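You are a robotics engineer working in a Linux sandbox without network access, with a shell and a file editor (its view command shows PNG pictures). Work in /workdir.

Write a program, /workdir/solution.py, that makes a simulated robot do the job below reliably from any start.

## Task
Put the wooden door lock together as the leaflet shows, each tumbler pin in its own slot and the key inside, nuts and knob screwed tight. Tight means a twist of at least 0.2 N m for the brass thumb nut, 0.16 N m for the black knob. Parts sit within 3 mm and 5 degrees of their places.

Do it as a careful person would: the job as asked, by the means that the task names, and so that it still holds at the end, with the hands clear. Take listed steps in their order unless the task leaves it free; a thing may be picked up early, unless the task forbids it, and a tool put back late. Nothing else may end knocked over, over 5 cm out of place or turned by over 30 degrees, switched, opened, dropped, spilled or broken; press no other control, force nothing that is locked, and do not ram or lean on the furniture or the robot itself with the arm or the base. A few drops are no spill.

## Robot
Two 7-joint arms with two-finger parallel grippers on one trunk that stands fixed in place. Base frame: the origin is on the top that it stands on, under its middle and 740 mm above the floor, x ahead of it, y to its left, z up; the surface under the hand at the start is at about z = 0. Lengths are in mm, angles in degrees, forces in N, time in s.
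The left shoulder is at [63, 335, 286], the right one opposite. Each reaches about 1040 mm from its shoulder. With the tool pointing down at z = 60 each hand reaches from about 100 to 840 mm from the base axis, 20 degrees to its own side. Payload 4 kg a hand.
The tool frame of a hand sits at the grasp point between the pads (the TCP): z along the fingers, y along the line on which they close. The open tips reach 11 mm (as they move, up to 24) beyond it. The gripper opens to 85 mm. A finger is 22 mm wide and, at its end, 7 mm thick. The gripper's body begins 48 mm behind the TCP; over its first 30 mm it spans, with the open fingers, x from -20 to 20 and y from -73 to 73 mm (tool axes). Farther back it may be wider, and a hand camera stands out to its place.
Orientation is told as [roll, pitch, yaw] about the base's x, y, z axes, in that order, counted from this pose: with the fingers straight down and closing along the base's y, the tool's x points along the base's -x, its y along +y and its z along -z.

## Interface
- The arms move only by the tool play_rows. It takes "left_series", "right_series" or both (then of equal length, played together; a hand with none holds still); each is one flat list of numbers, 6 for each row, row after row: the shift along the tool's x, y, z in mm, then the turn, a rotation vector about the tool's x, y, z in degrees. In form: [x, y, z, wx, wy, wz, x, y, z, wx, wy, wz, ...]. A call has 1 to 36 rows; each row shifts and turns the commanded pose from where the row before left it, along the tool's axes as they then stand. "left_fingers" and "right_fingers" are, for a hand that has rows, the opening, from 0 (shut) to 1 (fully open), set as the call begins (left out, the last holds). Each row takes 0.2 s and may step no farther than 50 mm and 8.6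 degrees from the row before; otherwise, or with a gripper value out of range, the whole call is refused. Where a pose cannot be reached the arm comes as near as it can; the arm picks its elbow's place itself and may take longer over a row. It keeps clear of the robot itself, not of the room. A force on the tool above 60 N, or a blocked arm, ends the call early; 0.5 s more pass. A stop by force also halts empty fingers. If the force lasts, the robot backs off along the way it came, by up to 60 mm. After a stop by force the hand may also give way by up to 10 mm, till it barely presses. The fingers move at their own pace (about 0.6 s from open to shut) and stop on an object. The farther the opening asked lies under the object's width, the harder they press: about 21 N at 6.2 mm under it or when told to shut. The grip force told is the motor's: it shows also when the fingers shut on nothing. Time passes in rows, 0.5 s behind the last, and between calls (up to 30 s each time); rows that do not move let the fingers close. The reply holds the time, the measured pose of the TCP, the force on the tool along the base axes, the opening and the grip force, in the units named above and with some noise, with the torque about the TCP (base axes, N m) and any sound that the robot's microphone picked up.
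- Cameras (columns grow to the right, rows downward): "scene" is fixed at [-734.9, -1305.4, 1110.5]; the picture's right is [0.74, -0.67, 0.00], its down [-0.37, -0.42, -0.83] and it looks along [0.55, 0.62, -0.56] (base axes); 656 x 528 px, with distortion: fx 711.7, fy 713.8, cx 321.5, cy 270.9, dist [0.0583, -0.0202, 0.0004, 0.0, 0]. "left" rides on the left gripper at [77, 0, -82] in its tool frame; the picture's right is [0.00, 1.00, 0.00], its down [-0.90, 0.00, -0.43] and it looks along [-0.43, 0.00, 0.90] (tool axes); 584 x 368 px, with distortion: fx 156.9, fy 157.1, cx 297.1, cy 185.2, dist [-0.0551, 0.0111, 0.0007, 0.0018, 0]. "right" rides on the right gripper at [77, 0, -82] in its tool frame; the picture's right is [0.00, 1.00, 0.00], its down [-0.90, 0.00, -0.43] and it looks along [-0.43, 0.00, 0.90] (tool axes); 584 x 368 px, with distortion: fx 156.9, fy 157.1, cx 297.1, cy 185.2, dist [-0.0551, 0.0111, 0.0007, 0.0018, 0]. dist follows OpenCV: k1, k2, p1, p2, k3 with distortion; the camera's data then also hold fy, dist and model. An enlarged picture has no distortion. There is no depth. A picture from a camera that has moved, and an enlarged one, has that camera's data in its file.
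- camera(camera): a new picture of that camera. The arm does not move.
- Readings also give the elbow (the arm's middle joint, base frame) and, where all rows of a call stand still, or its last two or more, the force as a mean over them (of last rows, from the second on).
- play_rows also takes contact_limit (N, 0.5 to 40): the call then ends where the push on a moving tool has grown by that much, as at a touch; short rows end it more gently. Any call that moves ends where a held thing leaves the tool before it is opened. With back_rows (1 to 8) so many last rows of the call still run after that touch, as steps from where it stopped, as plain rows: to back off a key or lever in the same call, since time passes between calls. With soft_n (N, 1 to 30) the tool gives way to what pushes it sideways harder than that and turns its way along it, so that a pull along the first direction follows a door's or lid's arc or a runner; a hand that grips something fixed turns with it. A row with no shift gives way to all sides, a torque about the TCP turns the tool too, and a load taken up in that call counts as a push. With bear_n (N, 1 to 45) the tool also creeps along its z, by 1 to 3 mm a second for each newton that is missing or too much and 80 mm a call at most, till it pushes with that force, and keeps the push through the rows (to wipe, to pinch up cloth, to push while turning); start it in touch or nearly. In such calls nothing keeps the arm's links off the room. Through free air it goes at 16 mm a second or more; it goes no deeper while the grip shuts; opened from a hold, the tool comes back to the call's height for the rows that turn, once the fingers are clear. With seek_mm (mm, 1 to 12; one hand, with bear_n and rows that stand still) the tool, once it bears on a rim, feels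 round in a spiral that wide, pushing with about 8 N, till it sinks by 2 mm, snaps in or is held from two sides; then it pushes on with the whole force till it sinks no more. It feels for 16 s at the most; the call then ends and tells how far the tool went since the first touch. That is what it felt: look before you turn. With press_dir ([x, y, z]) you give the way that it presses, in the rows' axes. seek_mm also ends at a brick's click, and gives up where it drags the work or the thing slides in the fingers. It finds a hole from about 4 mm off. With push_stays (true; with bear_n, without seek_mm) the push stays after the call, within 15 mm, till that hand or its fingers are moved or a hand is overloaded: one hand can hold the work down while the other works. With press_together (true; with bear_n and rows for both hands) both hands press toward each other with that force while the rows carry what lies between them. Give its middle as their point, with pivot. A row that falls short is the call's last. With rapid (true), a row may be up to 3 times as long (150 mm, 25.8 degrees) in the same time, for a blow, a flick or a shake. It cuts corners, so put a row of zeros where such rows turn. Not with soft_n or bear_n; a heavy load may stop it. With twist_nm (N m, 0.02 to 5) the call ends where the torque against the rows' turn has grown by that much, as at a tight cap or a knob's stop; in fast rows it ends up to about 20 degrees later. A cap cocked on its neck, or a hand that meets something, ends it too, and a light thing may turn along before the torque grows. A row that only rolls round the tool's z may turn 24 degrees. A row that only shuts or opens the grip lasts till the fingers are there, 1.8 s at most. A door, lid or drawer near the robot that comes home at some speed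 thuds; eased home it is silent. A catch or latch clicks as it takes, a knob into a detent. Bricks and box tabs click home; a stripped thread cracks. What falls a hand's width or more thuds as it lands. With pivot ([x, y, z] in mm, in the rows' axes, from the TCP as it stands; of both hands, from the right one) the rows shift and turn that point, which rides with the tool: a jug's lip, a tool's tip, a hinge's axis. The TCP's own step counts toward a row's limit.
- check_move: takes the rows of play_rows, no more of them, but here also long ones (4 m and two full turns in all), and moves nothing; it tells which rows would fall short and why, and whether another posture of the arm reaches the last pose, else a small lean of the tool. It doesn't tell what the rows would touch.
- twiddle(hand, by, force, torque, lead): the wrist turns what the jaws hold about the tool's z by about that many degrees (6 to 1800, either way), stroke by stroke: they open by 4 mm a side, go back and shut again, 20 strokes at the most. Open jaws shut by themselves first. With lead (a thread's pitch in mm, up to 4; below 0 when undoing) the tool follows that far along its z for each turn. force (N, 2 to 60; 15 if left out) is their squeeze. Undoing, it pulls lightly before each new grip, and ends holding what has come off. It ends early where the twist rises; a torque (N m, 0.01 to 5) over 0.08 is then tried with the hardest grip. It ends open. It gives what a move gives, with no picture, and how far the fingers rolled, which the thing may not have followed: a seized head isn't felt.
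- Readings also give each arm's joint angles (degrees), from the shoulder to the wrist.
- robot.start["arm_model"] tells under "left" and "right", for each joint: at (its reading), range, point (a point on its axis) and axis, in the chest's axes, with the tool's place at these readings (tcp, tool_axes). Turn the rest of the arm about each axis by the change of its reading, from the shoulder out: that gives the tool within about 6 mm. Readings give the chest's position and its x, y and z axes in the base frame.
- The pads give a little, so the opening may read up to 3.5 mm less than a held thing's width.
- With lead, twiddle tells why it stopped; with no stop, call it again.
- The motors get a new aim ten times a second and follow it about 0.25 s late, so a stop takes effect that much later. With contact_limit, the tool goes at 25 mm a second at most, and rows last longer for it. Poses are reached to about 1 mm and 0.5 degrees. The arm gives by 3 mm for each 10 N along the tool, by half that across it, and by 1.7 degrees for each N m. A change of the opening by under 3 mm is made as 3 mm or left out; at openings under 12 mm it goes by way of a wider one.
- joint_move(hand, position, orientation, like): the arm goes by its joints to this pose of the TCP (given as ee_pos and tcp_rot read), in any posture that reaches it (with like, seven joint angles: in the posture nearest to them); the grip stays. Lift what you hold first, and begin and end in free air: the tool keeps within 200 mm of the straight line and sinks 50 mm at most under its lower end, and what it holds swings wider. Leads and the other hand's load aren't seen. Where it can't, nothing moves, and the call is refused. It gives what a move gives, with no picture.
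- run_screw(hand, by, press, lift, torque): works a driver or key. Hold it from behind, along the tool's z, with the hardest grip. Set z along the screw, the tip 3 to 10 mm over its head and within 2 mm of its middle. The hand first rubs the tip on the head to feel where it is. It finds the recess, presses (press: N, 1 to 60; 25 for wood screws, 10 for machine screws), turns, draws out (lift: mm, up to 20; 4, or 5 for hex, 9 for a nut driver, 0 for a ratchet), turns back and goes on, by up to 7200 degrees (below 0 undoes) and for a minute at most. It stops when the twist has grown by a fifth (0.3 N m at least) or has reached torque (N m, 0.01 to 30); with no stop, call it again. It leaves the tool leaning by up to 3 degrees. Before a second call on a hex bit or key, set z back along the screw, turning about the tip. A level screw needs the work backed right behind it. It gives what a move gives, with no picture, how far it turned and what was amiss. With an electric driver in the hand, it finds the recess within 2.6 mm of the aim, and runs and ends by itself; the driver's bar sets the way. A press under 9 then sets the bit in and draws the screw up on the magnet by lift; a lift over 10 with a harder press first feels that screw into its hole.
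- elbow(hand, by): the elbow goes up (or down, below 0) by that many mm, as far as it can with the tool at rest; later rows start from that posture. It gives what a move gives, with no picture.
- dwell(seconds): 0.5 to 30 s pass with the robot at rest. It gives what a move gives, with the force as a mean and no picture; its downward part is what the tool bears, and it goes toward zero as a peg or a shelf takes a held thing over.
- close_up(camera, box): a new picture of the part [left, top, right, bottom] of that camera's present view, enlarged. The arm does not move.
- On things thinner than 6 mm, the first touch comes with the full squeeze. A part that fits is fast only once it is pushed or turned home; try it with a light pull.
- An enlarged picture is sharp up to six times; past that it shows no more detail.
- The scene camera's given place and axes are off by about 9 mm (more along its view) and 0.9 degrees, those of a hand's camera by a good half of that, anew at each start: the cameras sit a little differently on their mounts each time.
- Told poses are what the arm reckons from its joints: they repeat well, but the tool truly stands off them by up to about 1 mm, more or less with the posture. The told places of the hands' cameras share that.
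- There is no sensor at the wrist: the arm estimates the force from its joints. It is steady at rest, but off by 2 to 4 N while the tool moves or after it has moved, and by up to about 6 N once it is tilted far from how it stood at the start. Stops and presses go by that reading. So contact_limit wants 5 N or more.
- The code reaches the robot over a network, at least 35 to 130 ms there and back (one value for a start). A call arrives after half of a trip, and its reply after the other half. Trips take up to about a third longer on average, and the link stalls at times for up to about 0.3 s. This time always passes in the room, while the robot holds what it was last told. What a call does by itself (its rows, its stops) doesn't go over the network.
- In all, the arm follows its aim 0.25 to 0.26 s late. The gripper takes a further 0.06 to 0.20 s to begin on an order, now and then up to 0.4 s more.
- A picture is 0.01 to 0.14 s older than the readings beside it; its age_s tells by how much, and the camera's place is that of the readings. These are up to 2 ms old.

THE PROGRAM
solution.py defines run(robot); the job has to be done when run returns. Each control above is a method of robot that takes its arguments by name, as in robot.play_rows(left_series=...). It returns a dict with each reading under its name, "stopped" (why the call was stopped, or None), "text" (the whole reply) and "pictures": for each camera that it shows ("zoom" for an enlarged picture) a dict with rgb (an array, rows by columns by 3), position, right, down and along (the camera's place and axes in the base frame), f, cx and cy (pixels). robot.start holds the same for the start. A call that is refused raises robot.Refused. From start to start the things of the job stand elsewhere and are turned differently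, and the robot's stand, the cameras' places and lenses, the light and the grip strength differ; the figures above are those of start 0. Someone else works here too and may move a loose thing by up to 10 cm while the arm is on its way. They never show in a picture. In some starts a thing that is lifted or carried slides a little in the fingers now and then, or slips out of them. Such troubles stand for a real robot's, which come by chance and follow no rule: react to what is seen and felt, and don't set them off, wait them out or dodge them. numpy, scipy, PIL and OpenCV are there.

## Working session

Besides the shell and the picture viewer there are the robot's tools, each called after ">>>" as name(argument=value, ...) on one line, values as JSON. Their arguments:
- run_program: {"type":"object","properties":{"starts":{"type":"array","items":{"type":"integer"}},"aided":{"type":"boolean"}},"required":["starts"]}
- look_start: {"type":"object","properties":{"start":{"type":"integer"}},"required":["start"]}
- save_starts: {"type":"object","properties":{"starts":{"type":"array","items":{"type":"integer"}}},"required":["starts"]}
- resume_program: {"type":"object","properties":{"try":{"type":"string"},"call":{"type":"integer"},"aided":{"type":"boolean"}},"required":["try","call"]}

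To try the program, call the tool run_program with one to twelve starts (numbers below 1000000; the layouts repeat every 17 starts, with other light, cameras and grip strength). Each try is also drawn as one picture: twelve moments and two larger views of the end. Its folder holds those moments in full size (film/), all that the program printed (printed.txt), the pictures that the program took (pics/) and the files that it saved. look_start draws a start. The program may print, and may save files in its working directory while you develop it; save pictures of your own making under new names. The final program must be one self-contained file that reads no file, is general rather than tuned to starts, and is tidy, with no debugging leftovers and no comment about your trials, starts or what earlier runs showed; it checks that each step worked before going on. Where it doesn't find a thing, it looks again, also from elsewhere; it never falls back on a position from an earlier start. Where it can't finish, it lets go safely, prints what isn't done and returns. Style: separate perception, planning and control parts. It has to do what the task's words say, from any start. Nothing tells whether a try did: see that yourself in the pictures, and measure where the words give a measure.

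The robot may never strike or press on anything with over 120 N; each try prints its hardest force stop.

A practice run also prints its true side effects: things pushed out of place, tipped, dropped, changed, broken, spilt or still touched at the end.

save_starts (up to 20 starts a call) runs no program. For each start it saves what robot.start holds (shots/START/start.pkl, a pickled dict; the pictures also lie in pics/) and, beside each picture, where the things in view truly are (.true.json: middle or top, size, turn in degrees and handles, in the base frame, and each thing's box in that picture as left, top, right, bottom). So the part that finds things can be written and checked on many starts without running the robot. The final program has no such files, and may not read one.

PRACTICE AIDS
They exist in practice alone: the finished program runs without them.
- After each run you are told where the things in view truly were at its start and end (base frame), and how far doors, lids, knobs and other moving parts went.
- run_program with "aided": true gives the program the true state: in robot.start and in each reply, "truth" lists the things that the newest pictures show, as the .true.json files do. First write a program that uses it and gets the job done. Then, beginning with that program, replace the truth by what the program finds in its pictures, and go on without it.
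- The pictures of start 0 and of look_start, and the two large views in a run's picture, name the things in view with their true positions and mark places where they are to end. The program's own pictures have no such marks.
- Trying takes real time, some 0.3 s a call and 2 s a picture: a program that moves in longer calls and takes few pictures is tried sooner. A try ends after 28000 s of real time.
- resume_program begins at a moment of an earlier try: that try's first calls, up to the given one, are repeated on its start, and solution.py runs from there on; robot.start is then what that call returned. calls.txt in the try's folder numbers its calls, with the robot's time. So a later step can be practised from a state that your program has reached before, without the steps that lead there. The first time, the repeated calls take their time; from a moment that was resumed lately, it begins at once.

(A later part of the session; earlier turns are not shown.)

```bash
cd /workdir; cat src/b_perception.py | tail -n +421; cat src/d_control.py
```

```text
    match = max(tint_match(kind, seen.pose, picture, plan.bench[picture]) for seen, picture in zip(sightings, pictures))
    return Sighting(best_of(sightings).pose, support * match)


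def find_parts(kind, plan, others, rests, count):
    """Sightings of a kind of part that lies on the bench as one of the rests, clear of the other things, the best first."""
    found = []
    for rest in rests:
        core = carry(rest, kind.shape.core)
        heights = core[np.hypot(*core[:, :2].T) < 9][:, 2]
        _, colours, shown = plan.layer(np.round((heights.max() + 2.5) / 3) * 3)
        allowed = cv2.dilate((shown & (tint_misfit(colours, kind.tint) < 1.3)).astype(np.uint8), np.ones((3, 3))) > 0
        places = plan.places[allowed.ravel()] + heights.mean() * Z
        allowed[allowed] = np.min([shape.distance(carry(inv(pose), places)) for shape, pose in others], 0) > 3
        turns = 360 if lean(rest) > 45 else 0 if kind.turns == ROUND else 360 / len(kind.turns)
        for guess, _ in plan.search(kind.shape, rest, count, allowed, turns):
            seen = judge(kind, guess, plan, plan.covers + others)
            if seen and abs(gap_to(kind, seen.pose, others)) < 7:
                found.append(seen)
                if seen.support > BEYOND_DOUBT:
                    break
    return sorted(found, key=lambda sighting: -sighting.support)


def find_perched(kind, stands, place, half, covers):
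    """Sightings of a part that may lie any way up and on anything, the best first."""
    pictures = list(itertools.chain(*stands))
    found = [sight_jointly(kind, guess, pictures, covers) for guess in Relief(stands, place, half, covers).search(kind.shape, 24)]
    return sorted(found, key=lambda sighting: -sighting.support)


def sight_jointly(kind, guess, pictures, covers):
    """A part fitted to all the pictures that show it. It counts for less if it seems to float, and not if it is sunk."""
    core = carry(guess, kind.shape.core)
    pictures = [picture for picture in pictures if picture.shows(core, covers).mean() > 0.15]
    if not pictures:
        return Sighting(guess, 0.0)
    pose, support = fit(kind.shape, guess, pictures, UNBOUND, (3, 1.5, 0.7), covers, shift(*core.mean(0)))
    return Sighting(pose, support * np.interp(gap_to(kind, pose, covers), (-6, -3, 3, 6), (0, 1, 1, 0.9)))


def gap_to(kind, pose, things):
    """How far a part at this pose is from touching the bench or one of the things; below zero if it is sunk in."""
    points = carry(pose, kind.shape.skin)
    return min(points[:, 2].min(), *(shape.distance(carry(inv(at), points)).min() for shape, at in things))


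def on_bench(kind, pose):
    """Whether a part at this pose lies on the bench in one of its ways to rest."""
    return any(frame[2, 2] > 0.998 and abs(frame[2, 3]) < 2.5 for frame in pose @ inv(kind.rests))


def fallen(kind, pose):
    """The pose of a part that has come down from this pose into its nearest way to rest."""
    rest = max(kind.rests, key=lambda rest: rest[2, :3] @ pose[2, :3])
    return levelled(pose @ inv(rest)) @ rest


def settled(kind, pose):
    """The pose, made exact if the part lies on the bench in one of its ways to rest."""
    if kind.turns == ROUND and lean(pose) > 25:
        pose = pose @ spin(Z, np.degrees(np.arctan2(-pose[2, 1], -pose[2, 0])))
    return fallen(kind, pose) if on_bench(kind, pose) else pose


def sight_loose(kind, guess, picture, covers):
    """A part near a guessed pose: at the same height and slant, or else tipped a little."""
    middle = shift(*carry(guess, kind.shape.core).mean(0))
    best = resting = fit(kind.shape, guess, [picture], RESTING, (6, 3, 1.5, 0.7), covers, middle)
    swing = min(22.0, 900 / kind.shape.radius / 2)
    for roll, pitch in grid((0, -swing, swing), (0, -swing, swing)):
        if best.support > (CLEAR if best is resting else 0.9):
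            break
        start = middle @ spin((roll, pitch, 0), 1.0) @ inv(middle) @ guess
        seen = fit(kind.shape, start, [picture], UNBOUND, (8, 5, 3, 1.5, 0.7), covers, middle)
        if seen.support > max(best.support, resting.support + 0.12) and abs(gap_to(kind, seen.pose, covers)) < 3.5:
            best = seen
    return best


def in_seat(error):
    """Whether a part that is this far from its seat counts as being in it."""
    return alike(UPRIGHT, error, 2.6, 3.5)


def in_place(seat, pose, lock):
    """Whether a part at this pose fills a seat that has no thread."""
    return not seat.thread and in_seat(seat_error(seat.kind, pose, lock @ seat.pose))


def on_stud(seat, pose, lock):
    """Whether a part at this pose is on the thread of this seat."""
    error = seat_error(seat.kind, pose, lock @ seat.pose)
    depth = seat.rim - seat.pose[2, 3]
    return bool(seat.thread) and error[2, 3] < depth - 2 and alike(UPRIGHT, lifted(error, -error[2, 3]), 8, 12)


def seat_error(kind, pose, goal):
    """A part's pose in its seat's frame, with the turn taken out that leaves it looking the same."""
    error = inv(goal) @ pose
    turns = [-heading(error)] if kind.turns == ROUND else kind.turns
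    return max((error @ spin(Z, turn) for turn in turns), key=np.trace)


def surroundings(shape, pose, margin=12.0):
    """The corners of a box round a part."""
    return carry(pose, grid(*zip(shape.low - margin, shape.high + margin)))


def sight_seated(seat, goal, picture, covers):
    """A part in its seat, whose pose is `goal`, or on its way down the thread."""
    best = fit(seat.kind.shape, goal, [picture], FIXED, (3, 2, 1, 0.6), covers)
    for height in (0, 3, 6) if seat.thread else ():
        seen = fit(seat.kind.shape, lifted(goal, height), [picture], THREADED, (3, 2, 1, 0.6), covers)
        best = seen if height == 0 or seen.support > best.support + 0.05 else best
    return best


def sight_held(kind, guess, pictures, covers):
    """A part between the fingers, where it may have slid or swung from the guessed pose."""
    pads = pictures[0].tool @ shift(0, 0, 18)
    best = fit(kind.shape, guess, pictures, UNMOVED, (1.5, 0.8, 0.5), covers, pads)
    for x, z, swing in grid((0, -4, 4), (0, 4), (0, -6, 6)):
        if best.support > 0.93 or (best.support > 0.8 and (x or z or swing)):
            break
        start = pads @ shift(x, 0, z) @ spin(Y, swing) @ inv(pads) @ guess
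        slid = fit(kind.shape, start, pictures, SLID, (3, 1.5, 0.8, 0.5), covers, pads)
        best = slid if slid.support > best.support + 0.06 else best
    return best


def find_lock(pictures):
    """The best sighting of the lock's base within the arms' reach."""
    plan = PlanView(pictures, np.eye(4), (100, -700), (900, 700), 5.0)
    guesses = [lead.pose for lead in plan.search(LOCK, np.eye(4), 10, plan.layer(30.0)[2])]
    guesses += [guess @ spin(Z, 180) for guess in guesses[:4]]
    return best_of(fit(LOCK, guess, pictures, (30, 30, 6, 0.5, 0.5, 30), (8, 5, 3, 2)) for guess in guesses)


def find_leaflet(pictures, lock):
    """The pose of the leaflet's face: a pale sheet that stands behind the lock. None if there is none."""
    rim = [(x, 0, 0, 1) for x in spaced(-200, 200, 25)]
    rim += [(210 * side, y, -side, 0) for side in (1, -1) for y in spaced(10, 160, 15)]
    rim = np.array(rim, float)
    pairs = np.stack([np.c_[rim[:, :2] + way * 7 * rim[:, 2:], np.zeros(len(rim))] for way in (1, -1)])
    places = grid(np.arange(-400, 401, 8.0), np.arange(130, 420, 6.0), [0.0]) @ lock[:3, :3].T
    best, best_score = None, 0.2 * len(rim)
    for yaw in range(-14, 15, 2):
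        face = lock @ spin(Z, yaw) @ LEAFLET_LEAN
        score = np.zeros(len(places))
        for picture in pictures:
            pixels = picture.project(places[:, None] + carry(face, pairs.reshape(-1, 3)))
            inside, outside = np.split(sample(picture.tone.min(2), pixels), 2, axis=1)
            framed = np.logical_and(*np.split(((pixels > 0) & (pixels < picture.lens.size)).all(2), 2, axis=1))
            score += (framed * np.clip((inside - outside) / 40, -1, 1)).sum(1) / len(pictures)
        if score.max() > best_score:
            best, best_score = shift(*places[score.argmax()]) @ face, score.max()
    return best


def sight_leaflet(guess, pictures):
    """The leaflet's face more exactly, near a guessed pose."""
    seen = fit(SHEET, guess, pictures, (30, 30, 2, 1, 0.3, 10), (14, 8, 4, 2, 1), frame=guess @ inv(LEAFLET_LEAN))
    return levelled(seen.pose) @ LEAFLET_LEAN if seen.support > LIKELY else guess


def solve_mount(camera, views):
    """The camera's place on the tool and the lock's pose that best explain (picture, lock as seen) pairs."""
    marks = grid([-130, 0, 130], [-80, 0, 80], [15, 50])
    seen = [carry(inv(picture.eye) @ lock, marks) for picture, lock in views]
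    first = views[0][1]
    level = shift(*first[:2, 3]) @ spin(Z, heading(first))
    spread = np.array([6, 6, 6, 0.7, 0.7, 0.7, 30, 30, 0.2, 0.03, 0.03, 10])

    def unpack(values):
        return camera.told_mount @ from_twist(values[:6]), level @ from_twist(values[6:])

    def misfits(values):
        mount, lock = unpack(values)
        local = [carry(inv(picture.tool @ mount) @ lock, marks) for picture, _ in views]
        return np.array([a[:, :2] - b[:, :2] * a[:, 2:] / b[:, 2:] for a, b in zip(local, seen)])

    return unpack(least_squares(lambda v: np.r_[misfits(v).ravel(), v / spread], np.zeros(12), x_scale=spread).x)


# ======================================================================================
# Control
# ======================================================================================

class Setback(Exception):
    """A step went wrong in a way that another try may mend."""


def pose_from_reading(position, angles):
    pose = shift(*position)
    pose[:3, :3] = Rotation.from_euler("xyz", angles, degrees=True).as_matrix() @ TOOL_DOWN[:3, :3]
    return pose


class Link:
    """The robot's controls, with its newest readings."""

    def __init__(self, robot):
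        self.robot, self.readings = robot, dict(robot.start)

    def call(self, control, **arguments):
        reply = getattr(self.robot, control)(**arguments)
        self.readings.update(reply)
        heard(control, reply)  #DBG
        return reply


class Arm:
    """Moves one arm and its fingers, and takes its pictures.

    Rows count from the pose last commanded, which `aim` keeps; `tool` is the measured pose."""

    def __init__(self, link, side):
        self.link, self.side = link, side
        self.kinematics = Kinematics(link.readings, side)
        self.camera = Camera(link.robot.start["pictures"][side], self.tool)
        self.aim = self.tool

    def reading(self, name):
        return self.link.readings[f"{self.side}_{name}"]

    @property
    def tool(self):
        return pose_from_reading(self.reading("ee_pos"), self.reading("tcp_rot"))

    @property
    def joints(self):
        return np.array(self.reading("joint angles"), float)

    @property
    def opening(self):
        return float(np.clip(self.reading("grip_width"), 0, 85))

    def picture(self, points=None):
        """The full view, or a close-up of the points."""
        if points is None:
            data = self.link.call("camera", camera=self.side)["pictures"][self.side]
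        else:
            box = self.camera.box_around(self.tool, points)
            data = self.link.call("close_up", camera=self.side, box=box)["pictures"]["zoom"]
        return Picture(data, self.camera, place_of(self.tool), self.opening)

    def swing_to(self, joints, tool=None):
        """Go by the joints to a posture. Tells whether the robot took the order."""
        tool = self.kinematics.forward(joints) if tool is None else tool
        angles = Rotation.from_matrix((tool @ TOOL_DOWN)[:3, :3]).as_euler("xyz", degrees=True)
        try:
            reply = self.link.call("joint_move", hand=self.side, position=place_of(tool).tolist(),
                                   orientation=angles.tolist(), like=joints.tolist())
        except self.link.robot.Refused:
            note("  REFUSED", self.joints, joints, sys.exc_info()[1])  #DBG
            return False
        self.aim = self.tool if reply["stopped"] else tool
        if reply["stopped"]:
            raise Setback(f"the {self.side} arm was stopped: {reply['stopped']}")
        return True

    def play(self, poses, opening=None, **limits):
        """Pass through the poses, a row for each. Gives the reason of a stop, or None."""
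        if opening is not None:
            limits[f"{self.side}_fingers"] = float(np.clip(opening / 85, 0, 1))
        for first in range(0, len(poses), 36):
            chunk = [self.aim] + poses[first:first + 36]
            rows = [to_twist(inv(a) @ b) for a, b in zip(chunk, chunk[1:])]
            reply = self.link.call("play_rows", **{f"{self.side}_series": np.round(rows, 4).ravel().tolist()}, **limits)
            self.aim = chunk[-1]
            if reply["stopped"] or limits.get("twist_nm"): note("  play", self.side, reply["stopped"], self.reading("wrist_force"), self.reading("ft_torque"), self.opening)  #DBG
            if reply["stopped"]:
                self.aim = self.tool
                if "on the row's line" in reply["stopped"]:
                    line = np.concatenate([between(a, b, 0.1, 0.1) for a, b in zip(chunk, chunk[1:])])
                    self.aim = line[norm(line[:, :3, 3] - place_of(self.tool), axis=1).argmin()]
                return reply["stopped"]
        return None

    def move(self, target, step=40.0):
        """Go straight to a pose through free air, and settle there. An arm stretched far is given time."""
        for _ in range(4):
            stopped = self.play(between(self.aim, target, step) + [target])
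            if not stopped:
                return
            if "blocked" not in stopped or self.kinematics.stretch(self.tool) < FAR_STRETCH:
                break
        raise Setback(f"the {self.side} arm was stopped: {stopped}")

    def home_in(self, target):
        """Like move, but by the readings, should the commanded pose have been lost track of."""
        self.move(target)
        if norm(place_of(self.tool) - place_of(target)) > 1.3:
            note("  home_in", show(inv(target) @ self.tool))  #DBG
            self.aim = self.tool
            self.move(target)

    def feel(self, target, step=5.0, force=6.0):
        """Go slowly towards a pose. Tells whether something was in the way."""
        stopped = self.play(between(self.aim, target, step) + [target], contact_limit=force)
        if stopped and "left the tool" in stopped:
            raise Setback(f"the {self.side} hand has lost what it held")
        return bool(stopped)

    def seek(self, width=3.0, force=8.0):
        """Bear down on a rim and feel round till what is held sinks in."""
        reply = self.link.call("play_rows", **{f"{self.side}_series": [0.0] * 12}, bear_n=force, seek_mm=width,
                               press_dir=(-self.aim[2, :3]).tolist())
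        note("  seek", reply["stopped"], show(shift(*place_of(self.tool) - place_of(self.aim))), self.reading("wrist_force"), [l for l in reply["text"].split("\n") if ":" not in l[:22] or "seek" in l][:3])  #DBG
        self.aim = self.tool

    def set_fingers(self, opening):
        self.play([self.aim], opening)

    def open_wide(self):
        if self.opening < 80:
            self.set_fingers(85)

    def holds(self, width):
        return -5.0 < self.opening - width < 2.0

    def turn(self, point, angle, sink=0.0, **limits):
        """Turn clockwise about the upright through a point, sinking meanwhile.

        Gives how far the tool turned, and the reason of a stop or None."""
        start = self.aim
        if lean(start) < 0.05 and norm(place_of(start)[:2] - point[:2]) < 0.05:
            shares = spaced(0, 1, 23.9 / abs(angle))[1:]
            stopped = self.play([start @ shift(0, 0, sink * k) @ spin(Z, angle * k) for k in shares], **limits)
        else:
            shares = spaced(0, 1, 8.5 / abs(angle))[1:]
            stopped = self.play([lifted(about(point, -angle * k) @ start, -sink * k) for k in shares], **limits)
        return angle / 2 + wrap(heading(start @ inv(self.tool)) - angle / 2), stopped


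def between(start, end, step, turn=8.0):
    """Poses along the straight way from start, which is left out, to end."""
    twist = to_twist(inv(start) @ end)
    count = int(max(1, np.ceil(norm(twist[:3]) / step), np.ceil(norm(twist[3:]) / turn)))
    return [start @ from_twist(twist * (i + 1) / count) for i in range(count)]
```

```bash
cd /workdir; cat src/c_planning.py
```

```text
# ======================================================================================
# Planning
# ======================================================================================

TOOL_DOWN = spin(Y, 180)
CAMERA_PLACE = np.array([77.0, 0.0, -82.0])
SIGHT_LINE = np.array([-0.17, 0.0, 0.985])
TILTS = (0, 12, -12, 25, -25, 35, 45, 55, 63)
HOVER = 65.0
LAST_STRETCH = 36.0
CLEAR_OF_STUDS = 92.0
TALLEST_PART = 35.0
FAR_STRETCH = 685.0
TIP_OFFSETS = grid(np.arange(-14.0, 15, 2), [0], np.arange(-6.0, 15))

# A way for a hand to get at a part: the part's pose, the tool's pose on it, how far the fingers open,
# the height and posture from which the tool comes down, and how far it can turn the part to each side.
Access = namedtuple("Access", "cost pose hold opening rise posture sweep")
# A move of a part by one hand, to its seat or, if that is None, to another place on the bench.
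# With no `put`, the part is only turned where it lies.
Transfer = namedtuple("Transfer", "cost side part width pick put seat")


@dataclass(eq=False)
class Grasp:
    """A hand, its tool's pose in a part's frame, and the part's width between the fingers."""
    side: str
    hold: np.ndarray
    width: float
    cost: float


class Kinematics:
    """One arm's joints: where they put the tool and the links, and which angles reach a pose."""

    UPPER_ARM, FOREARM, HAND = 420.8, 314.3, 309.5
    LIMITS = np.array([170, 122, 170, 143, 170, 113, 166])
    LINK_RADIUS = 46.0

    def __init__(self, start, side):
        model, chest = start["arm_model"][side], shift(*start["chest position"])
        chest[:3, :3] = np.transpose(start["chest axes"])
        self.sign = 1 if side == "left" else -1
        self.rest = np.array(model["at"], float)
        self.pivots = carry(chest, model["point"])
        self.axes = np.array(model["axis"]) @ chest[:3, :3].T
        self.axes /= norm(self.axes, axis=1, keepdims=True)
        self.tool = chest @ shift(*model["tcp"])
        self.tool[:3, :3] = Rotation.from_matrix(chest[:3, :3] @ np.transpose(model["tool_axes"])).as_matrix()
        self.shoulder = carry(chest, (60.0, 330.0 * self.sign, 0.0))

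    def chain(self, joints):
        """The tool's pose, and each joint's pivot and axis."""
        pose, pivots, axes = np.eye(4), [], []
        for pivot, axis, angle in zip(self.pivots, self.axes, joints - self.rest):
            pivots.append(carry(pose, pivot))
            axes.append(pose[:3, :3] @ axis)
            step = spin(axis, angle)
            step[:3, 3] = pivot - step[:3, :3] @ pivot
            pose = pose @ step
        return pose @ self.tool, np.array(pivots), np.array(axes)

    def forward(self, joints):
        return self.chain(joints)[0]

    def body(self, joints):
        """Points along the middle of the arm from the shoulder on; the last three are in the hand."""
        tool, pivots, _ = self.chain(joints)
        knots = [self.shoulder, pivots[3], carry(tool, -self.HAND * Z), carry(tool, -175 * Z)]
        links = [np.linspace(a, b, n + 1)[1:] for a, b, n in zip(knots, knots[1:], (9, 7, 3))]
        return np.concatenate(links + [carry(tool, [(0, 0, -100), (70, 0, -120), (0, 0, -30)])])

    def follow(self, joints, tool):
        """The joints after the least change that brings the tool to a nearby pose."""
        for _ in range(2):
            now, pivots, axes = self.chain(joints)
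            error = np.r_[place_of(tool) - place_of(now), to_twist(tool @ inv(now))[3:]]
            slopes = np.r_[np.radians(np.cross(axes, place_of(now) - pivots)).T, axes.T]
            joints = joints + slopes.T @ np.linalg.solve(slopes @ slopes.T + 1e-4 * np.eye(6), error)
        return joints

    def stretch(self, tool):
        return norm(carry(tool, -self.HAND * Z) - self.shoulder)

    def reaches(self, tool):
        return 258 < self.stretch(tool) < 724

    def overreach(self, tool):
        """The level shift towards the shoulder that would ease a stretched arm."""
        way = (self.shoulder - carry(tool, -self.HAND * Z)) * (1, 1, 0)
        return way / norm(way) * max(0.0, self.stretch(tool) - FAR_STRETCH)

    def inverse(self, tool, swivel=0.0):
        """Joint angles with the elbow up, or swung aside by `swivel`. None if they are out of range."""
        if not self.reaches(tool):
            return None
        line, length = carry(tool, -self.HAND * Z) - self.shoulder, self.stretch(tool)
        way = line / length
        up = spin(way, swivel)[:3, :3] @ (Z - way * way[2]) / np.hypot(*way[:2])
        along = (self.UPPER_ARM ** 2 - self.FOREARM ** 2 + length ** 2) / (2 * length)
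        elbow = along * way + np.sqrt(self.UPPER_ARM ** 2 - along ** 2) * up
        ahead = 1 if elbow[:2] @ line[:2] >= 0 else -1
        q1 = np.degrees(np.arctan2(ahead * elbow[1], ahead * elbow[0]))
        q2 = ahead * np.degrees(np.arccos(elbow[2] / self.UPPER_ARM))
        frame = (spin(Z, q1) @ spin(Y, q2))[:3, :3]
        forearm = frame.T @ (line - elbow) / self.FOREARM
        q3, q4 = np.degrees([np.arctan2(forearm[1], forearm[0]), np.arccos(forearm[2])])
        wrist = (frame @ (spin(Z, q3) @ spin(Y, q4))[:3, :3]).T @ tool[:3, :3] * (-1, -1, 1)
        q5, q6, q7 = np.degrees([np.arctan2(wrist[1, 2], wrist[0, 2]), np.arccos(np.clip(wrist[2, 2], -1, 1)),
                                 np.arctan2(wrist[2, 1], -wrist[2, 0])])
        if abs(q5) > 120:
            q5, q6, q7 = wrap(q5 + 180), -q6, wrap(q7 + 180)
        joints = np.array([-self.sign * q1, q2, self.sign * q3, q4, self.sign * q5, q6, self.sign * q7])
        return joints if (np.abs(joints) < self.LIMITS).all() else None

    def raised(self, joints, height):
        """The arm tipped up at the shoulder, so that its wrist rises by about that much."""
        angle = min(np.degrees(height / self.stretch(self.forward(joints))), 45.0)
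        return np.clip(joints + angle * np.array([0, -1, 0, 0, 0, 1, 0]), -self.LIMITS, self.LIMITS)


@functools.lru_cache(maxsize=None)
def hand_skin(opening):
    return np.r_[hand_shape(opening).skin, CAMERA_CASE.skin]


def clearance(points, obstacles, cap=40.0, floor=0.0):
    """The least distance from the points to the floor and the (shape, pose) obstacles, up to `cap`."""
    least = min(cap, points[:, 2].min() - floor)
    low, high = points.min(0) - cap, points.max(0) + cap
    for shape, pose in obstacles:
        corners = carry(pose, shape.corners)
        if (corners.min(0) < high).all() and (corners.max(0) > low).all():
            local = carry(inv(pose), points)
            near = ((local > shape.low - max(least, 0)) & (local < shape.high + max(least, 0))).all(1)
            if near.any():
                least = min(least, shape.distance(local[near]).min())
    return least


def is_near(kind, pose, shape, at):
    """Whether a shape stands so close to a part that it may be in the fingers' way."""
    return clearance(carry(pose, kind.shape.skin), [(shape, at)], floor=-np.inf) < 40


class Room:
    """What an arm has to keep clear of: things that stand about, the trunk and the other arm.

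    `misses` are the tool's poses for grips that went wrong; none is tried a third time."""

    def __init__(self, kinematics, things, other_arm, misses):
        self.kinematics, self.things, self.other_arm, self.misses = kinematics, things, other_arm, misses

    def hand_clearance(self, tool, opening, load=None, floor=0.0):
        """How free the hand is, and the points of its load, given in the tool's frame."""
        points = hand_skin(round(opening))
        return clearance(carry(tool, points if load is None else np.r_[points, load]), self.things + TRUNK, floor=floor)

    def arm_clearance(self, joints):
        body, radius = self.kinematics.body(joints), self.kinematics.LINK_RADIUS
        apart = norm(body[:, None] - self.other_arm, axis=2).min() - 2 * radius - 50
        return min(apart, min(clearance(body[:-3], self.things, 90), clearance(body[4:-3], TRUNK, 90)) - radius)

    def gap_for_fingers(self, tool, opening, things):
        """Like hand_clearance, but for narrow places, where thin things count too."""
        hand, back = hand_shape(round(opening)), inv(tool)
        near = [carry(back @ pose, shape.skin) for shape, pose in things
                if shape.radius < 300 and shape.distance(carry(inv(pose), [place_of(tool)]))[0] < 110]
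        gap = clearance(carry(tool, hand_skin(round(opening))), things + TRUNK, 12)
        return min([gap] + [hand.distance(points[norm(points, axis=1) < 120]).min(initial=gap) for points in near])

    def way_up(self, tool, rise, opening, load=None):
        """The pose to which the hand rises by up to so much. A stretched arm is drawn in as far as there is room."""
        def gaps(step):
            return np.array([self.hand_clearance(shift(*k * step) @ tool, opening, load) for k in spaced(0, 1, 0.125)])

        while rise > 15 and clearance(carry(lifted(tool, rise), hand_skin(round(opening))), TRUNK) < 5:
            rise -= 5
        inward, needed = self.kinematics.overreach(lifted(tool, rise)), np.minimum(gaps(rise * Z), 12) - 0.3
        share = next(share for share in (1, 0.6, 0.3, 0) if (gaps(rise * Z + share * inward) > needed).all())
        return shift(*rise * Z + share * inward) @ tool

    def within_limits(self, joints, tool):
        return (self.kinematics.reaches(tool) and (np.abs(joints) < self.kinematics.LIMITS).all()
                and self.arm_clearance(joints) > 12)

    def access(self, kind, grasp, pose, rise, extras, turning=False):
        """How the hand comes down to hold a part at this pose, or None if it can't."""
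        tool, hover = pose @ grasp.hold, above(pose @ grasp.hold, rise)
        posture = self.posture(hover) if self.kinematics.reaches(tool) else None
        if posture is None or sum(alike(tool, miss, 6, 8) for miss in self.misses) > 1:
            return None
        low = self.kinematics.follow(self.kinematics.follow(posture, lifted(tool, rise / 2)), tool)
        if not self.within_limits(low, tool) or self.hand_clearance(hover, min(grasp.width + extras[0], 85)) < 8:
            return None
        things = self.things + [(kind.shape, pose)]
        for extra in extras:
            opening = min(grasp.width + extra, 85)
            gap = min(self.gap_for_fingers(above(tool, up), opening, things) for up in (0, 12, 30))
            if gap > min(1.9, extra / 2 - 0.4) and clearance(carry(tool, hand_skin(round(opening))), TRUNK[:1], 12) > 1.9:
                break
        else:
            return None
        stretch = self.kinematics.stretch(tool)
        cost = (extras[0] - extra) / 4 + max(0, stretch - FAR_STRETCH, 290 - stretch) / 8 + max(0, abs(low[6]) - 120) / 15
        sweep = None
        if turning:
            sweep = [self.sweep(low, tool, place_of(pose), opening, way) for way in (1, -1)]
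            if min(sweep) < 24:
                return None
            cost += 4000 / sum(sweep)
        return Access(cost + grasp.cost, pose, grasp.hold, opening, rise, posture, sweep)

    def sweep(self, joints, tool, point, opening, way):
        """How far the tool can turn about the upright through a point, anticlockwise for way = 1."""
        for angle in range(12, 121, 12):
            turned = about(point, way * angle) @ tool
            joints = self.kinematics.follow(joints, turned)
            if not self.within_limits(joints, turned) or self.hand_clearance(turned, opening) < 1.9:
                return angle - 12
        return angle

    def posture(self, tool):
        """Joint angles that put the tool there with the arm's links clear, or None."""
        if self.kinematics.reaches(tool):
            for swivel in (0, 12, -12, 25, -25, 40, -40):
                joints = self.kinematics.inverse(tool, swivel)
                if joints is not None and self.arm_clearance(joints) > 15:
                    return joints
        return None

    def parking(self, keep_from):
        """A high posture close to the shoulder, as far from the given points as the room allows."""
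        def worth(joints):
            gap = norm(keep_from[:, :2] - self.kinematics.forward(joints)[:2, 3], axis=1).min()
            return min(self.arm_clearance(joints), 25) * 100 + min(gap, 320) - 0.3 * abs(joints[0])

        return max((np.array([-outward, -5, 0, 95, 0, 90, 0.0]) for outward in (-15, 0, 20, 40, 60, 80)), key=worth)

    def viewpoints(self, target, distance, joints_now, dislike, aside):
        """Postures from which the camera has the target in clear view, as (cost, posture).

        `dislike` tells what a posture and the camera's place in it cost besides."""
        outward = np.cross(target - self.kinematics.shoulder, Z)
        found, patch = [], target + grid([-30, 0, 30], [-30, 0, 30], [10])
        for slant in (0, 20, -15, 35, 50):
            for yaw in range(0, 360, 30):
                tool = spin(outward / norm(outward), slant) @ spin(Z, yaw) @ TOOL_DOWN
                tool[:3, 3] = target - tool[:3, :3] @ (distance * SIGHT_LINE + CAMERA_PLACE + aside * Y)
                joints = self.posture(tool)
                if joints is not None and self.hand_clearance(tool, 85) > 30:
                    eye = carry(tool, CAMERA_PLACE)
                    hidden = np.any([shape.hides(carry(inv(pose), eye), carry(inv(pose), patch))
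                                     for shape, pose in self.things + TRUNK if shape.radius > 200], 0).mean()
                    effort = abs(slant) / 4 + np.abs(joints - joints_now).max() / 20
                    found.append((effort + 30 * hidden + dislike(joints, eye), joints))
            if slant != 0 and any(cost < 12 for cost, _ in found):
                break
        return found


class Router:
    """Finds ways between two postures that keep an arm, its hand and the hand's load clear of a room."""

    MARGIN = 15.0
    SCATTER = np.array([30, 25, 20, 25, 20, 25, 60])

    def __init__(self, room, start, goal, opening, load=None):
        self.room, self.start, self.goal, self.opening, self.load = room, start, goal, opening, load
        self.ends = [(end, min(self.gap(end), self.MARGIN) - 1) for end in (start, goal)]

    def gap(self, joints):
        tool = self.room.kinematics.forward(joints)
        return min(self.room.arm_clearance(joints), self.room.hand_clearance(tool, self.opening, self.load, TALLEST_PART))

    def is_clear(self, joints):
        """Near an end of the way that is in a narrow place, less than the usual margin will do."""
        narrow = min(gap + 0.25 * np.abs(joints - end).max() for end, gap in self.ends)
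        return self.gap(joints) > min(self.MARGIN, narrow)

    def advance(self, a, b):
        """The farthest posture to which the arm gets on the straight way from a to b."""
        path = np.linspace(a, b, int(np.abs((b - a) * (1, 1, 1, 1, 0.6, 0.6, 0.3)).max() / 2) + 2)[1:]
        return [a, *itertools.takewhile(self.is_clear, path)][-1]

    def joins(self, a, b):
        return self.is_clear((a + b) / 2) and np.allclose(self.advance(a, b), b)

    def ways(self):
        """Lists of postures that lead to the goal: plain ways first, then searched ones."""
        lift, start, goal = self.room.kinematics.raised, self.start, self.goal
        plain = [[goal]] + [[lift((start + goal) / 2, height), goal] for height in (50, 110)]
        for height in (60, 130, 220):
            up, down = lift(start, height), lift(goal, height)
            plain += [[up, goal], [down, goal], [up, down, goal]]
        plain = (way for way in plain if all(map(self.joins, [start] + way, way)))
        searched = (self.shortened(way)[1:] for _ in range(4) if (way := self.search()))
        for way in itertools.chain(plain, searched):
            yield [stop for a, b in zip([start] + way, way) for stop in self.divided(a, b)]

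    def divided(self, a, b):
        """The stops from a to b, such that the tool neither strays nor sinks too far for one move by the joints."""
        places = np.array([place_of(self.room.kinematics.forward(joints)) for joints in np.linspace(a, b, 9)])
        chord = np.linspace(places[0], places[-1], 9)
        if norm(places - chord, axis=1).max() < 150 and places[:, 2].min() > chord[:, 2].min() - 35:
            return [b]
        return self.divided(a, (a + b) / 2) + self.divided((a + b) / 2, b)

    def search(self):
        """Grow a tree of clear ways from each end till the two meet. None if they don't."""
        def grow(tree, target):
            branch = min(tree, key=lambda branch: norm((branch[-1] - target) / self.SCATTER))
            reached = self.advance(branch[-1], target)
            if reached is not branch[-1]:
                tree.append(branch + [reached])
                return tree[-1]
            return None

        trees, limits = ([[self.start]], [[self.goal]]), self.room.kinematics.LIMITS - 2
        for turn in range(300):
            mine, other = trees[turn % 2], trees[1 - turn % 2]
            near = mine[RANDOM.integers(len(mine))][-1]
            target = near + RANDOM.normal(size=7) * self.SCATTER * RANDOM.uniform(0.1, 1)
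            branch = grow(mine, np.clip(target, -limits, limits))
            meeting = branch and grow(other, branch[-1])
            if meeting and np.allclose(meeting[-1], branch[-1]):
                return (branch + meeting[-2::-1])[::1 - 2 * (turn % 2)]
        return None

    def shortened(self, way):
        """The way without the postures that can be skipped."""
        if len(way) < 3:
            return way
        onward = next((i for i in range(len(way) - 1, 1, -1) if self.joins(way[0], way[i])), 1)
        return way[:1] + self.shortened(way[onward:])


def about(point, angle):
    """A turn about the upright through a point."""
    return shift(*point) @ spin(Z, angle) @ shift(*-np.asarray(point))


def above(tool, height):
    """An open hand's pose on its way to or from a hold. The last stretch runs along the faces that it takes."""
    way, near = Z - tool[2, 1] * tool[:3, 1], min(height, LAST_STRETCH)
    return shift(*near * way / norm(way) + (height - near) * Z) @ tool


def hold_pose(grip, yaw, tilt):
    """The tool's pose in a part's frame, leaning about the closing line with the camera's side up."""
    tip = finger_reach(grip.width)
    pads = spin(Z, yaw) @ TOOL_DOWN @ spin(Y, tilt) @ shift(0, 0, 5 - tip)
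    return shift(grip.x, grip.y, grip.floor - carry(pads, [(11, 0, tip), (-11, 0, tip)])[:, 2].min()) @ pads


def rolling_holds(kind, pose, landing, things):
    """Ways to pinch a part as it lies among the things and to set it down as in `landing`.

    Each is (cost, the tool's pose in the part's frame, the width, how far the part falls when let go)."""
    things = [(shape, inv(at) @ pose) for shape, at in things if is_near(kind, pose, shape, at)]
    ups, holds = np.array([pose[2, :3], landing[2, :3]]), []
    for (axis, width, face), sign, angle in itertools.product(kind.pinches, (1, -1), range(0, 360, 10)):
        ahead = carry(spin(axis, angle), np.roll(axis, 1))
        tips = shift(*face.mean(0))
        tips[:3, :3] = np.c_[np.cross(sign * axis, ahead), sign * axis, ahead]
        slants = np.degrees(np.arccos(np.clip(-ups @ ahead, -1, 1)))
        if slants[0] > 66 or slants[1] > 92:
            continue
        seen = carry(inv(tips), face) - TIP_OFFSETS[:, None]
        covered = ((np.abs(seen[..., 0]) < 10) & (seen[..., 2] < -1)).mean(1)
        narrow, wide = (hand_skin(round(min(width + extra, 85))) - finger_reach(width) * Z for extra in (4, 10))
        hand, fingers = np.r_[narrow, wide], narrow[narrow[:, 2] > -20]
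        lowest = [(carry(at @ tips, TIP_OFFSETS) + (carry(at @ tips, hand) - place_of(at @ tips)).min(0))[:, 2] for at in (pose, landing)]
        fall = np.maximum(2.3 - lowest[1], 0)
        costs = 20 * (1 - covered) + 2 * fall + norm(TIP_OFFSETS - 4 * Z, axis=1) / 20
        fitting = np.flatnonzero((lowest[0] > 2.3) & (covered > 0.14) & (fall < 7))
        for shape, back in things:
            points = carry(back @ tips, (TIP_OFFSETS[fitting, None] + fingers).reshape(-1, 3))
            fitting = fitting[(shape.distance(points).reshape(-1, len(fingers)) > 1.8).all(1)]
        if len(fitting):
            best = fitting[costs[fitting].argmin()]
            hold = tips @ shift(*TIP_OFFSETS[best]) @ shift(0, 0, -finger_reach(width))
            lever = norm(face.mean(0) - kind.shape.middle)
            holds.append((costs[best] + slants.max() / 8 + lever / 15, hold, width, fall[best]))
    return holds


class Planner:
    """Chooses the hand and the grasp that bring a part to its seat, or first to a better place.

    `places` gives the poses on the bench at which the part could be set down in one of its landings."""

    OPEN_TO_TAKE, OPEN_TO_LEAVE = (20, 14, 9, 6, 4), (10, 6, 4)

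    def __init__(self, rooms, joints, part, seat, lock, places):
        self.rooms, self.joints, self.part, self.kind, self.seat = rooms, joints, part, part.kind, seat
        self.goal = lock @ seat.pose
        self.places = functools.cache(lambda index: places(part, self.kind.landings[index]))
        self.grasps = [Grasp(side, hold_pose(grip, yaw, tilt), grip.width, abs(tilt) / 8)
                       for tilt in TILTS for side in rooms for grip in self.kind.grips for yaw in grip.yaws]
        self.taking, self.seating = functools.cache(self.taking), functools.cache(self.seating)

    def best_access(self, grasp, pose, rise, extras, turning=False):
        """The best way for a grasp, among the turns that leave the part looking the same."""
        room, turned = self.rooms[grasp.side], []
        for turn in self.kind.turns if lean(pose) < 25 else (0,):
            joints = room.kinematics.inverse(pose @ spin(Z, turn) @ grasp.hold)
            if joints is not None:
                turned.append((abs(joints[6]) / 60, turn))
        options, out_of_sight = [], carry(inv(grasp.hold), self.kind.shape.middle)[0] < -20
        for effort, turn in sorted(turned):
            access = room.access(self.kind, grasp, pose @ spin(Z, turn), rise, extras, turning)
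            if access:
                options.append(access._replace(cost=access.cost + effort + 2 * out_of_sight))
                if len(options) == (2 if turning else 4):
                    break
        return cheapest(options)

    def taking(self, grasp):
        upright = self.part.pose[2, 2] > 0.8
        return self.best_access(grasp, self.part.pose, self.rise(), self.OPEN_TO_TAKE) if upright else None

    def seating(self, grasp):
        rise = CLEAR_OF_STUDS - self.goal[2, 3]
        return self.best_access(grasp, self.goal, rise, self.OPEN_TO_LEAVE, self.seat.thread is not None)

    def rise(self):
        """How far the part is lifted to come free."""
        bottom = carry(self.part.pose, self.kind.shape.skin)[:, 2].min()
        return HOVER if bottom < 5 else max(40.0, CLEAR_OF_STUDS - bottom)

    def transfer(self, grasp, pick, put, seat=None, onward=0.0):
        travel = np.abs(self.joints[grasp.side] - pick.posture).max() + np.abs(pick.posture - put.posture).max()
        return Transfer(pick.cost + put.cost + travel / 60 + onward, grasp.side, self.part, grasp.width, pick, put, seat)

    def direct(self):
        """The best transfer straight to the seat, or None."""
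        options = []
        for grasp in self.grasps:
            if all(2 * grasp.cost < option.cost for option in options) and self.taking(grasp) and self.seating(grasp):
                options.append(self.transfer(grasp, self.taking(grasp), self.seating(grasp), self.seat))
        return cheapest(options)

    def resumed(self):
        """The best way to get at a part that is on its thread already, or None."""
        x, y, height = np.maximum(place_of(self.part.pose) - place_of(self.goal), (-np.inf, -np.inf, 0))
        for grasp in filter(self.seating, self.grasps):
            put = self.seating(grasp)
            pick = put._replace(pose=shift(x, y, height) @ put.pose, rise=put.rise - height)
            return self.transfer(grasp, pick, put, self.seat)
        return None

    def relay(self):
        """The best transfer to a place on the bench from which the seat is in reach, or None."""
        firsts = sorted(filter(self.taking, self.grasps), key=lambda grasp: self.taking(grasp).cost)[:6]
        lasts = sorted(filter(self.seating, [grasp for grasp in self.grasps if grasp.cost < 4]),
                       key=lambda grasp: self.seating(grasp).cost)[:3]
        options = []
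        for last, first in itertools.product(lasts, firsts):
            for place in self.places(0):
                put = self.best_access(first, place, HOVER, self.OPEN_TO_LEAVE[:1])
                onward = put and self.best_access(last, place, HOVER, self.OPEN_TO_TAKE[:1])
                if onward:
                    options.append(self.transfer(first, self.taking(first), put, None, onward.cost + self.seating(last).cost))
                    if len(options) == 4:
                        break
            if options:
                break
        return cheapest(options)

    def skewed(self):
        """A transfer whose fingers come at an angle to the part and turn it into line as they shut."""
        upright = on_bench(self.kind, self.part.pose) and self.part.pose[2, 2] > 0.8
        for skew, grasp in itertools.product((12, -12, 24, -24, 36, -36) if upright else (), self.grasps):
            centre = carry(self.part.pose @ grasp.hold, finger_reach(grasp.width) * Z)
            half, whole = (about(centre, share * skew) @ self.part.pose for share in (0.5, 1))
            swept = np.concatenate([carry(pose, self.kind.shape.skin) for pose in (half, whole)]) + 5 * Z
            pick = self.best_access(grasp, whole, HOVER, (85 - grasp.width,))
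            if pick and self.seating(grasp) and clearance(swept, self.rooms[grasp.side].things) > 3:
                return Transfer(pick.cost, grasp.side, self.part, grasp.width, pick, None, None)
        return None

    def righting(self):
        """A transfer that sets the part down on the bench, upright or else so that it can be rolled on from there."""
        def leads_on(put):
            return any(any(self.rolling(fallen(self.kind, put.pose), HOVER, better)) for better in self.kind.landings[:index])

        for index, landing in enumerate(self.kind.landings):
            picks = itertools.islice(self.rolling(self.part.pose, self.rise(), landing), 8)
            for grasp, pick, fall in sorted(picks, key=lambda option: option[1].cost):
                puts = (self.best_access(grasp, lifted(place, fall), HOVER, self.OPEN_TO_LEAVE[:1]) for place in self.places(index))
                puts = sorted(itertools.islice(filter(None, puts), 8), key=lambda put: put.cost)
                if puts:
                    return self.transfer(grasp, pick, next(filter(leads_on, puts), puts[0]))
        return None

    def rolling(self, pose, rise, landing):
        """The grasps that take the part at a pose and suit a landing, each with its access and the part's fall."""
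        things = next(iter(self.rooms.values())).things
        turns = range(0, 180, 30) if self.kind.turns == ROUND and lean(pose) < 25 else (0,)
        holds = {option[1].round(1).tobytes(): option for turn in turns
                 for option in rolling_holds(self.kind, pose @ spin(Z, turn), landing, things)}
        for (cost, hold, width, fall), side in itertools.product(sorted(holds.values(), key=lambda option: option[0]), self.rooms):
            grasp = Grasp(side, hold, width, cost)
            if pick := self.best_access(grasp, pose, rise, self.OPEN_TO_TAKE):
                yield grasp, pick, fall


def cheapest(options):
    return min(filter(None, options), key=lambda option: option.cost, default=None)
```

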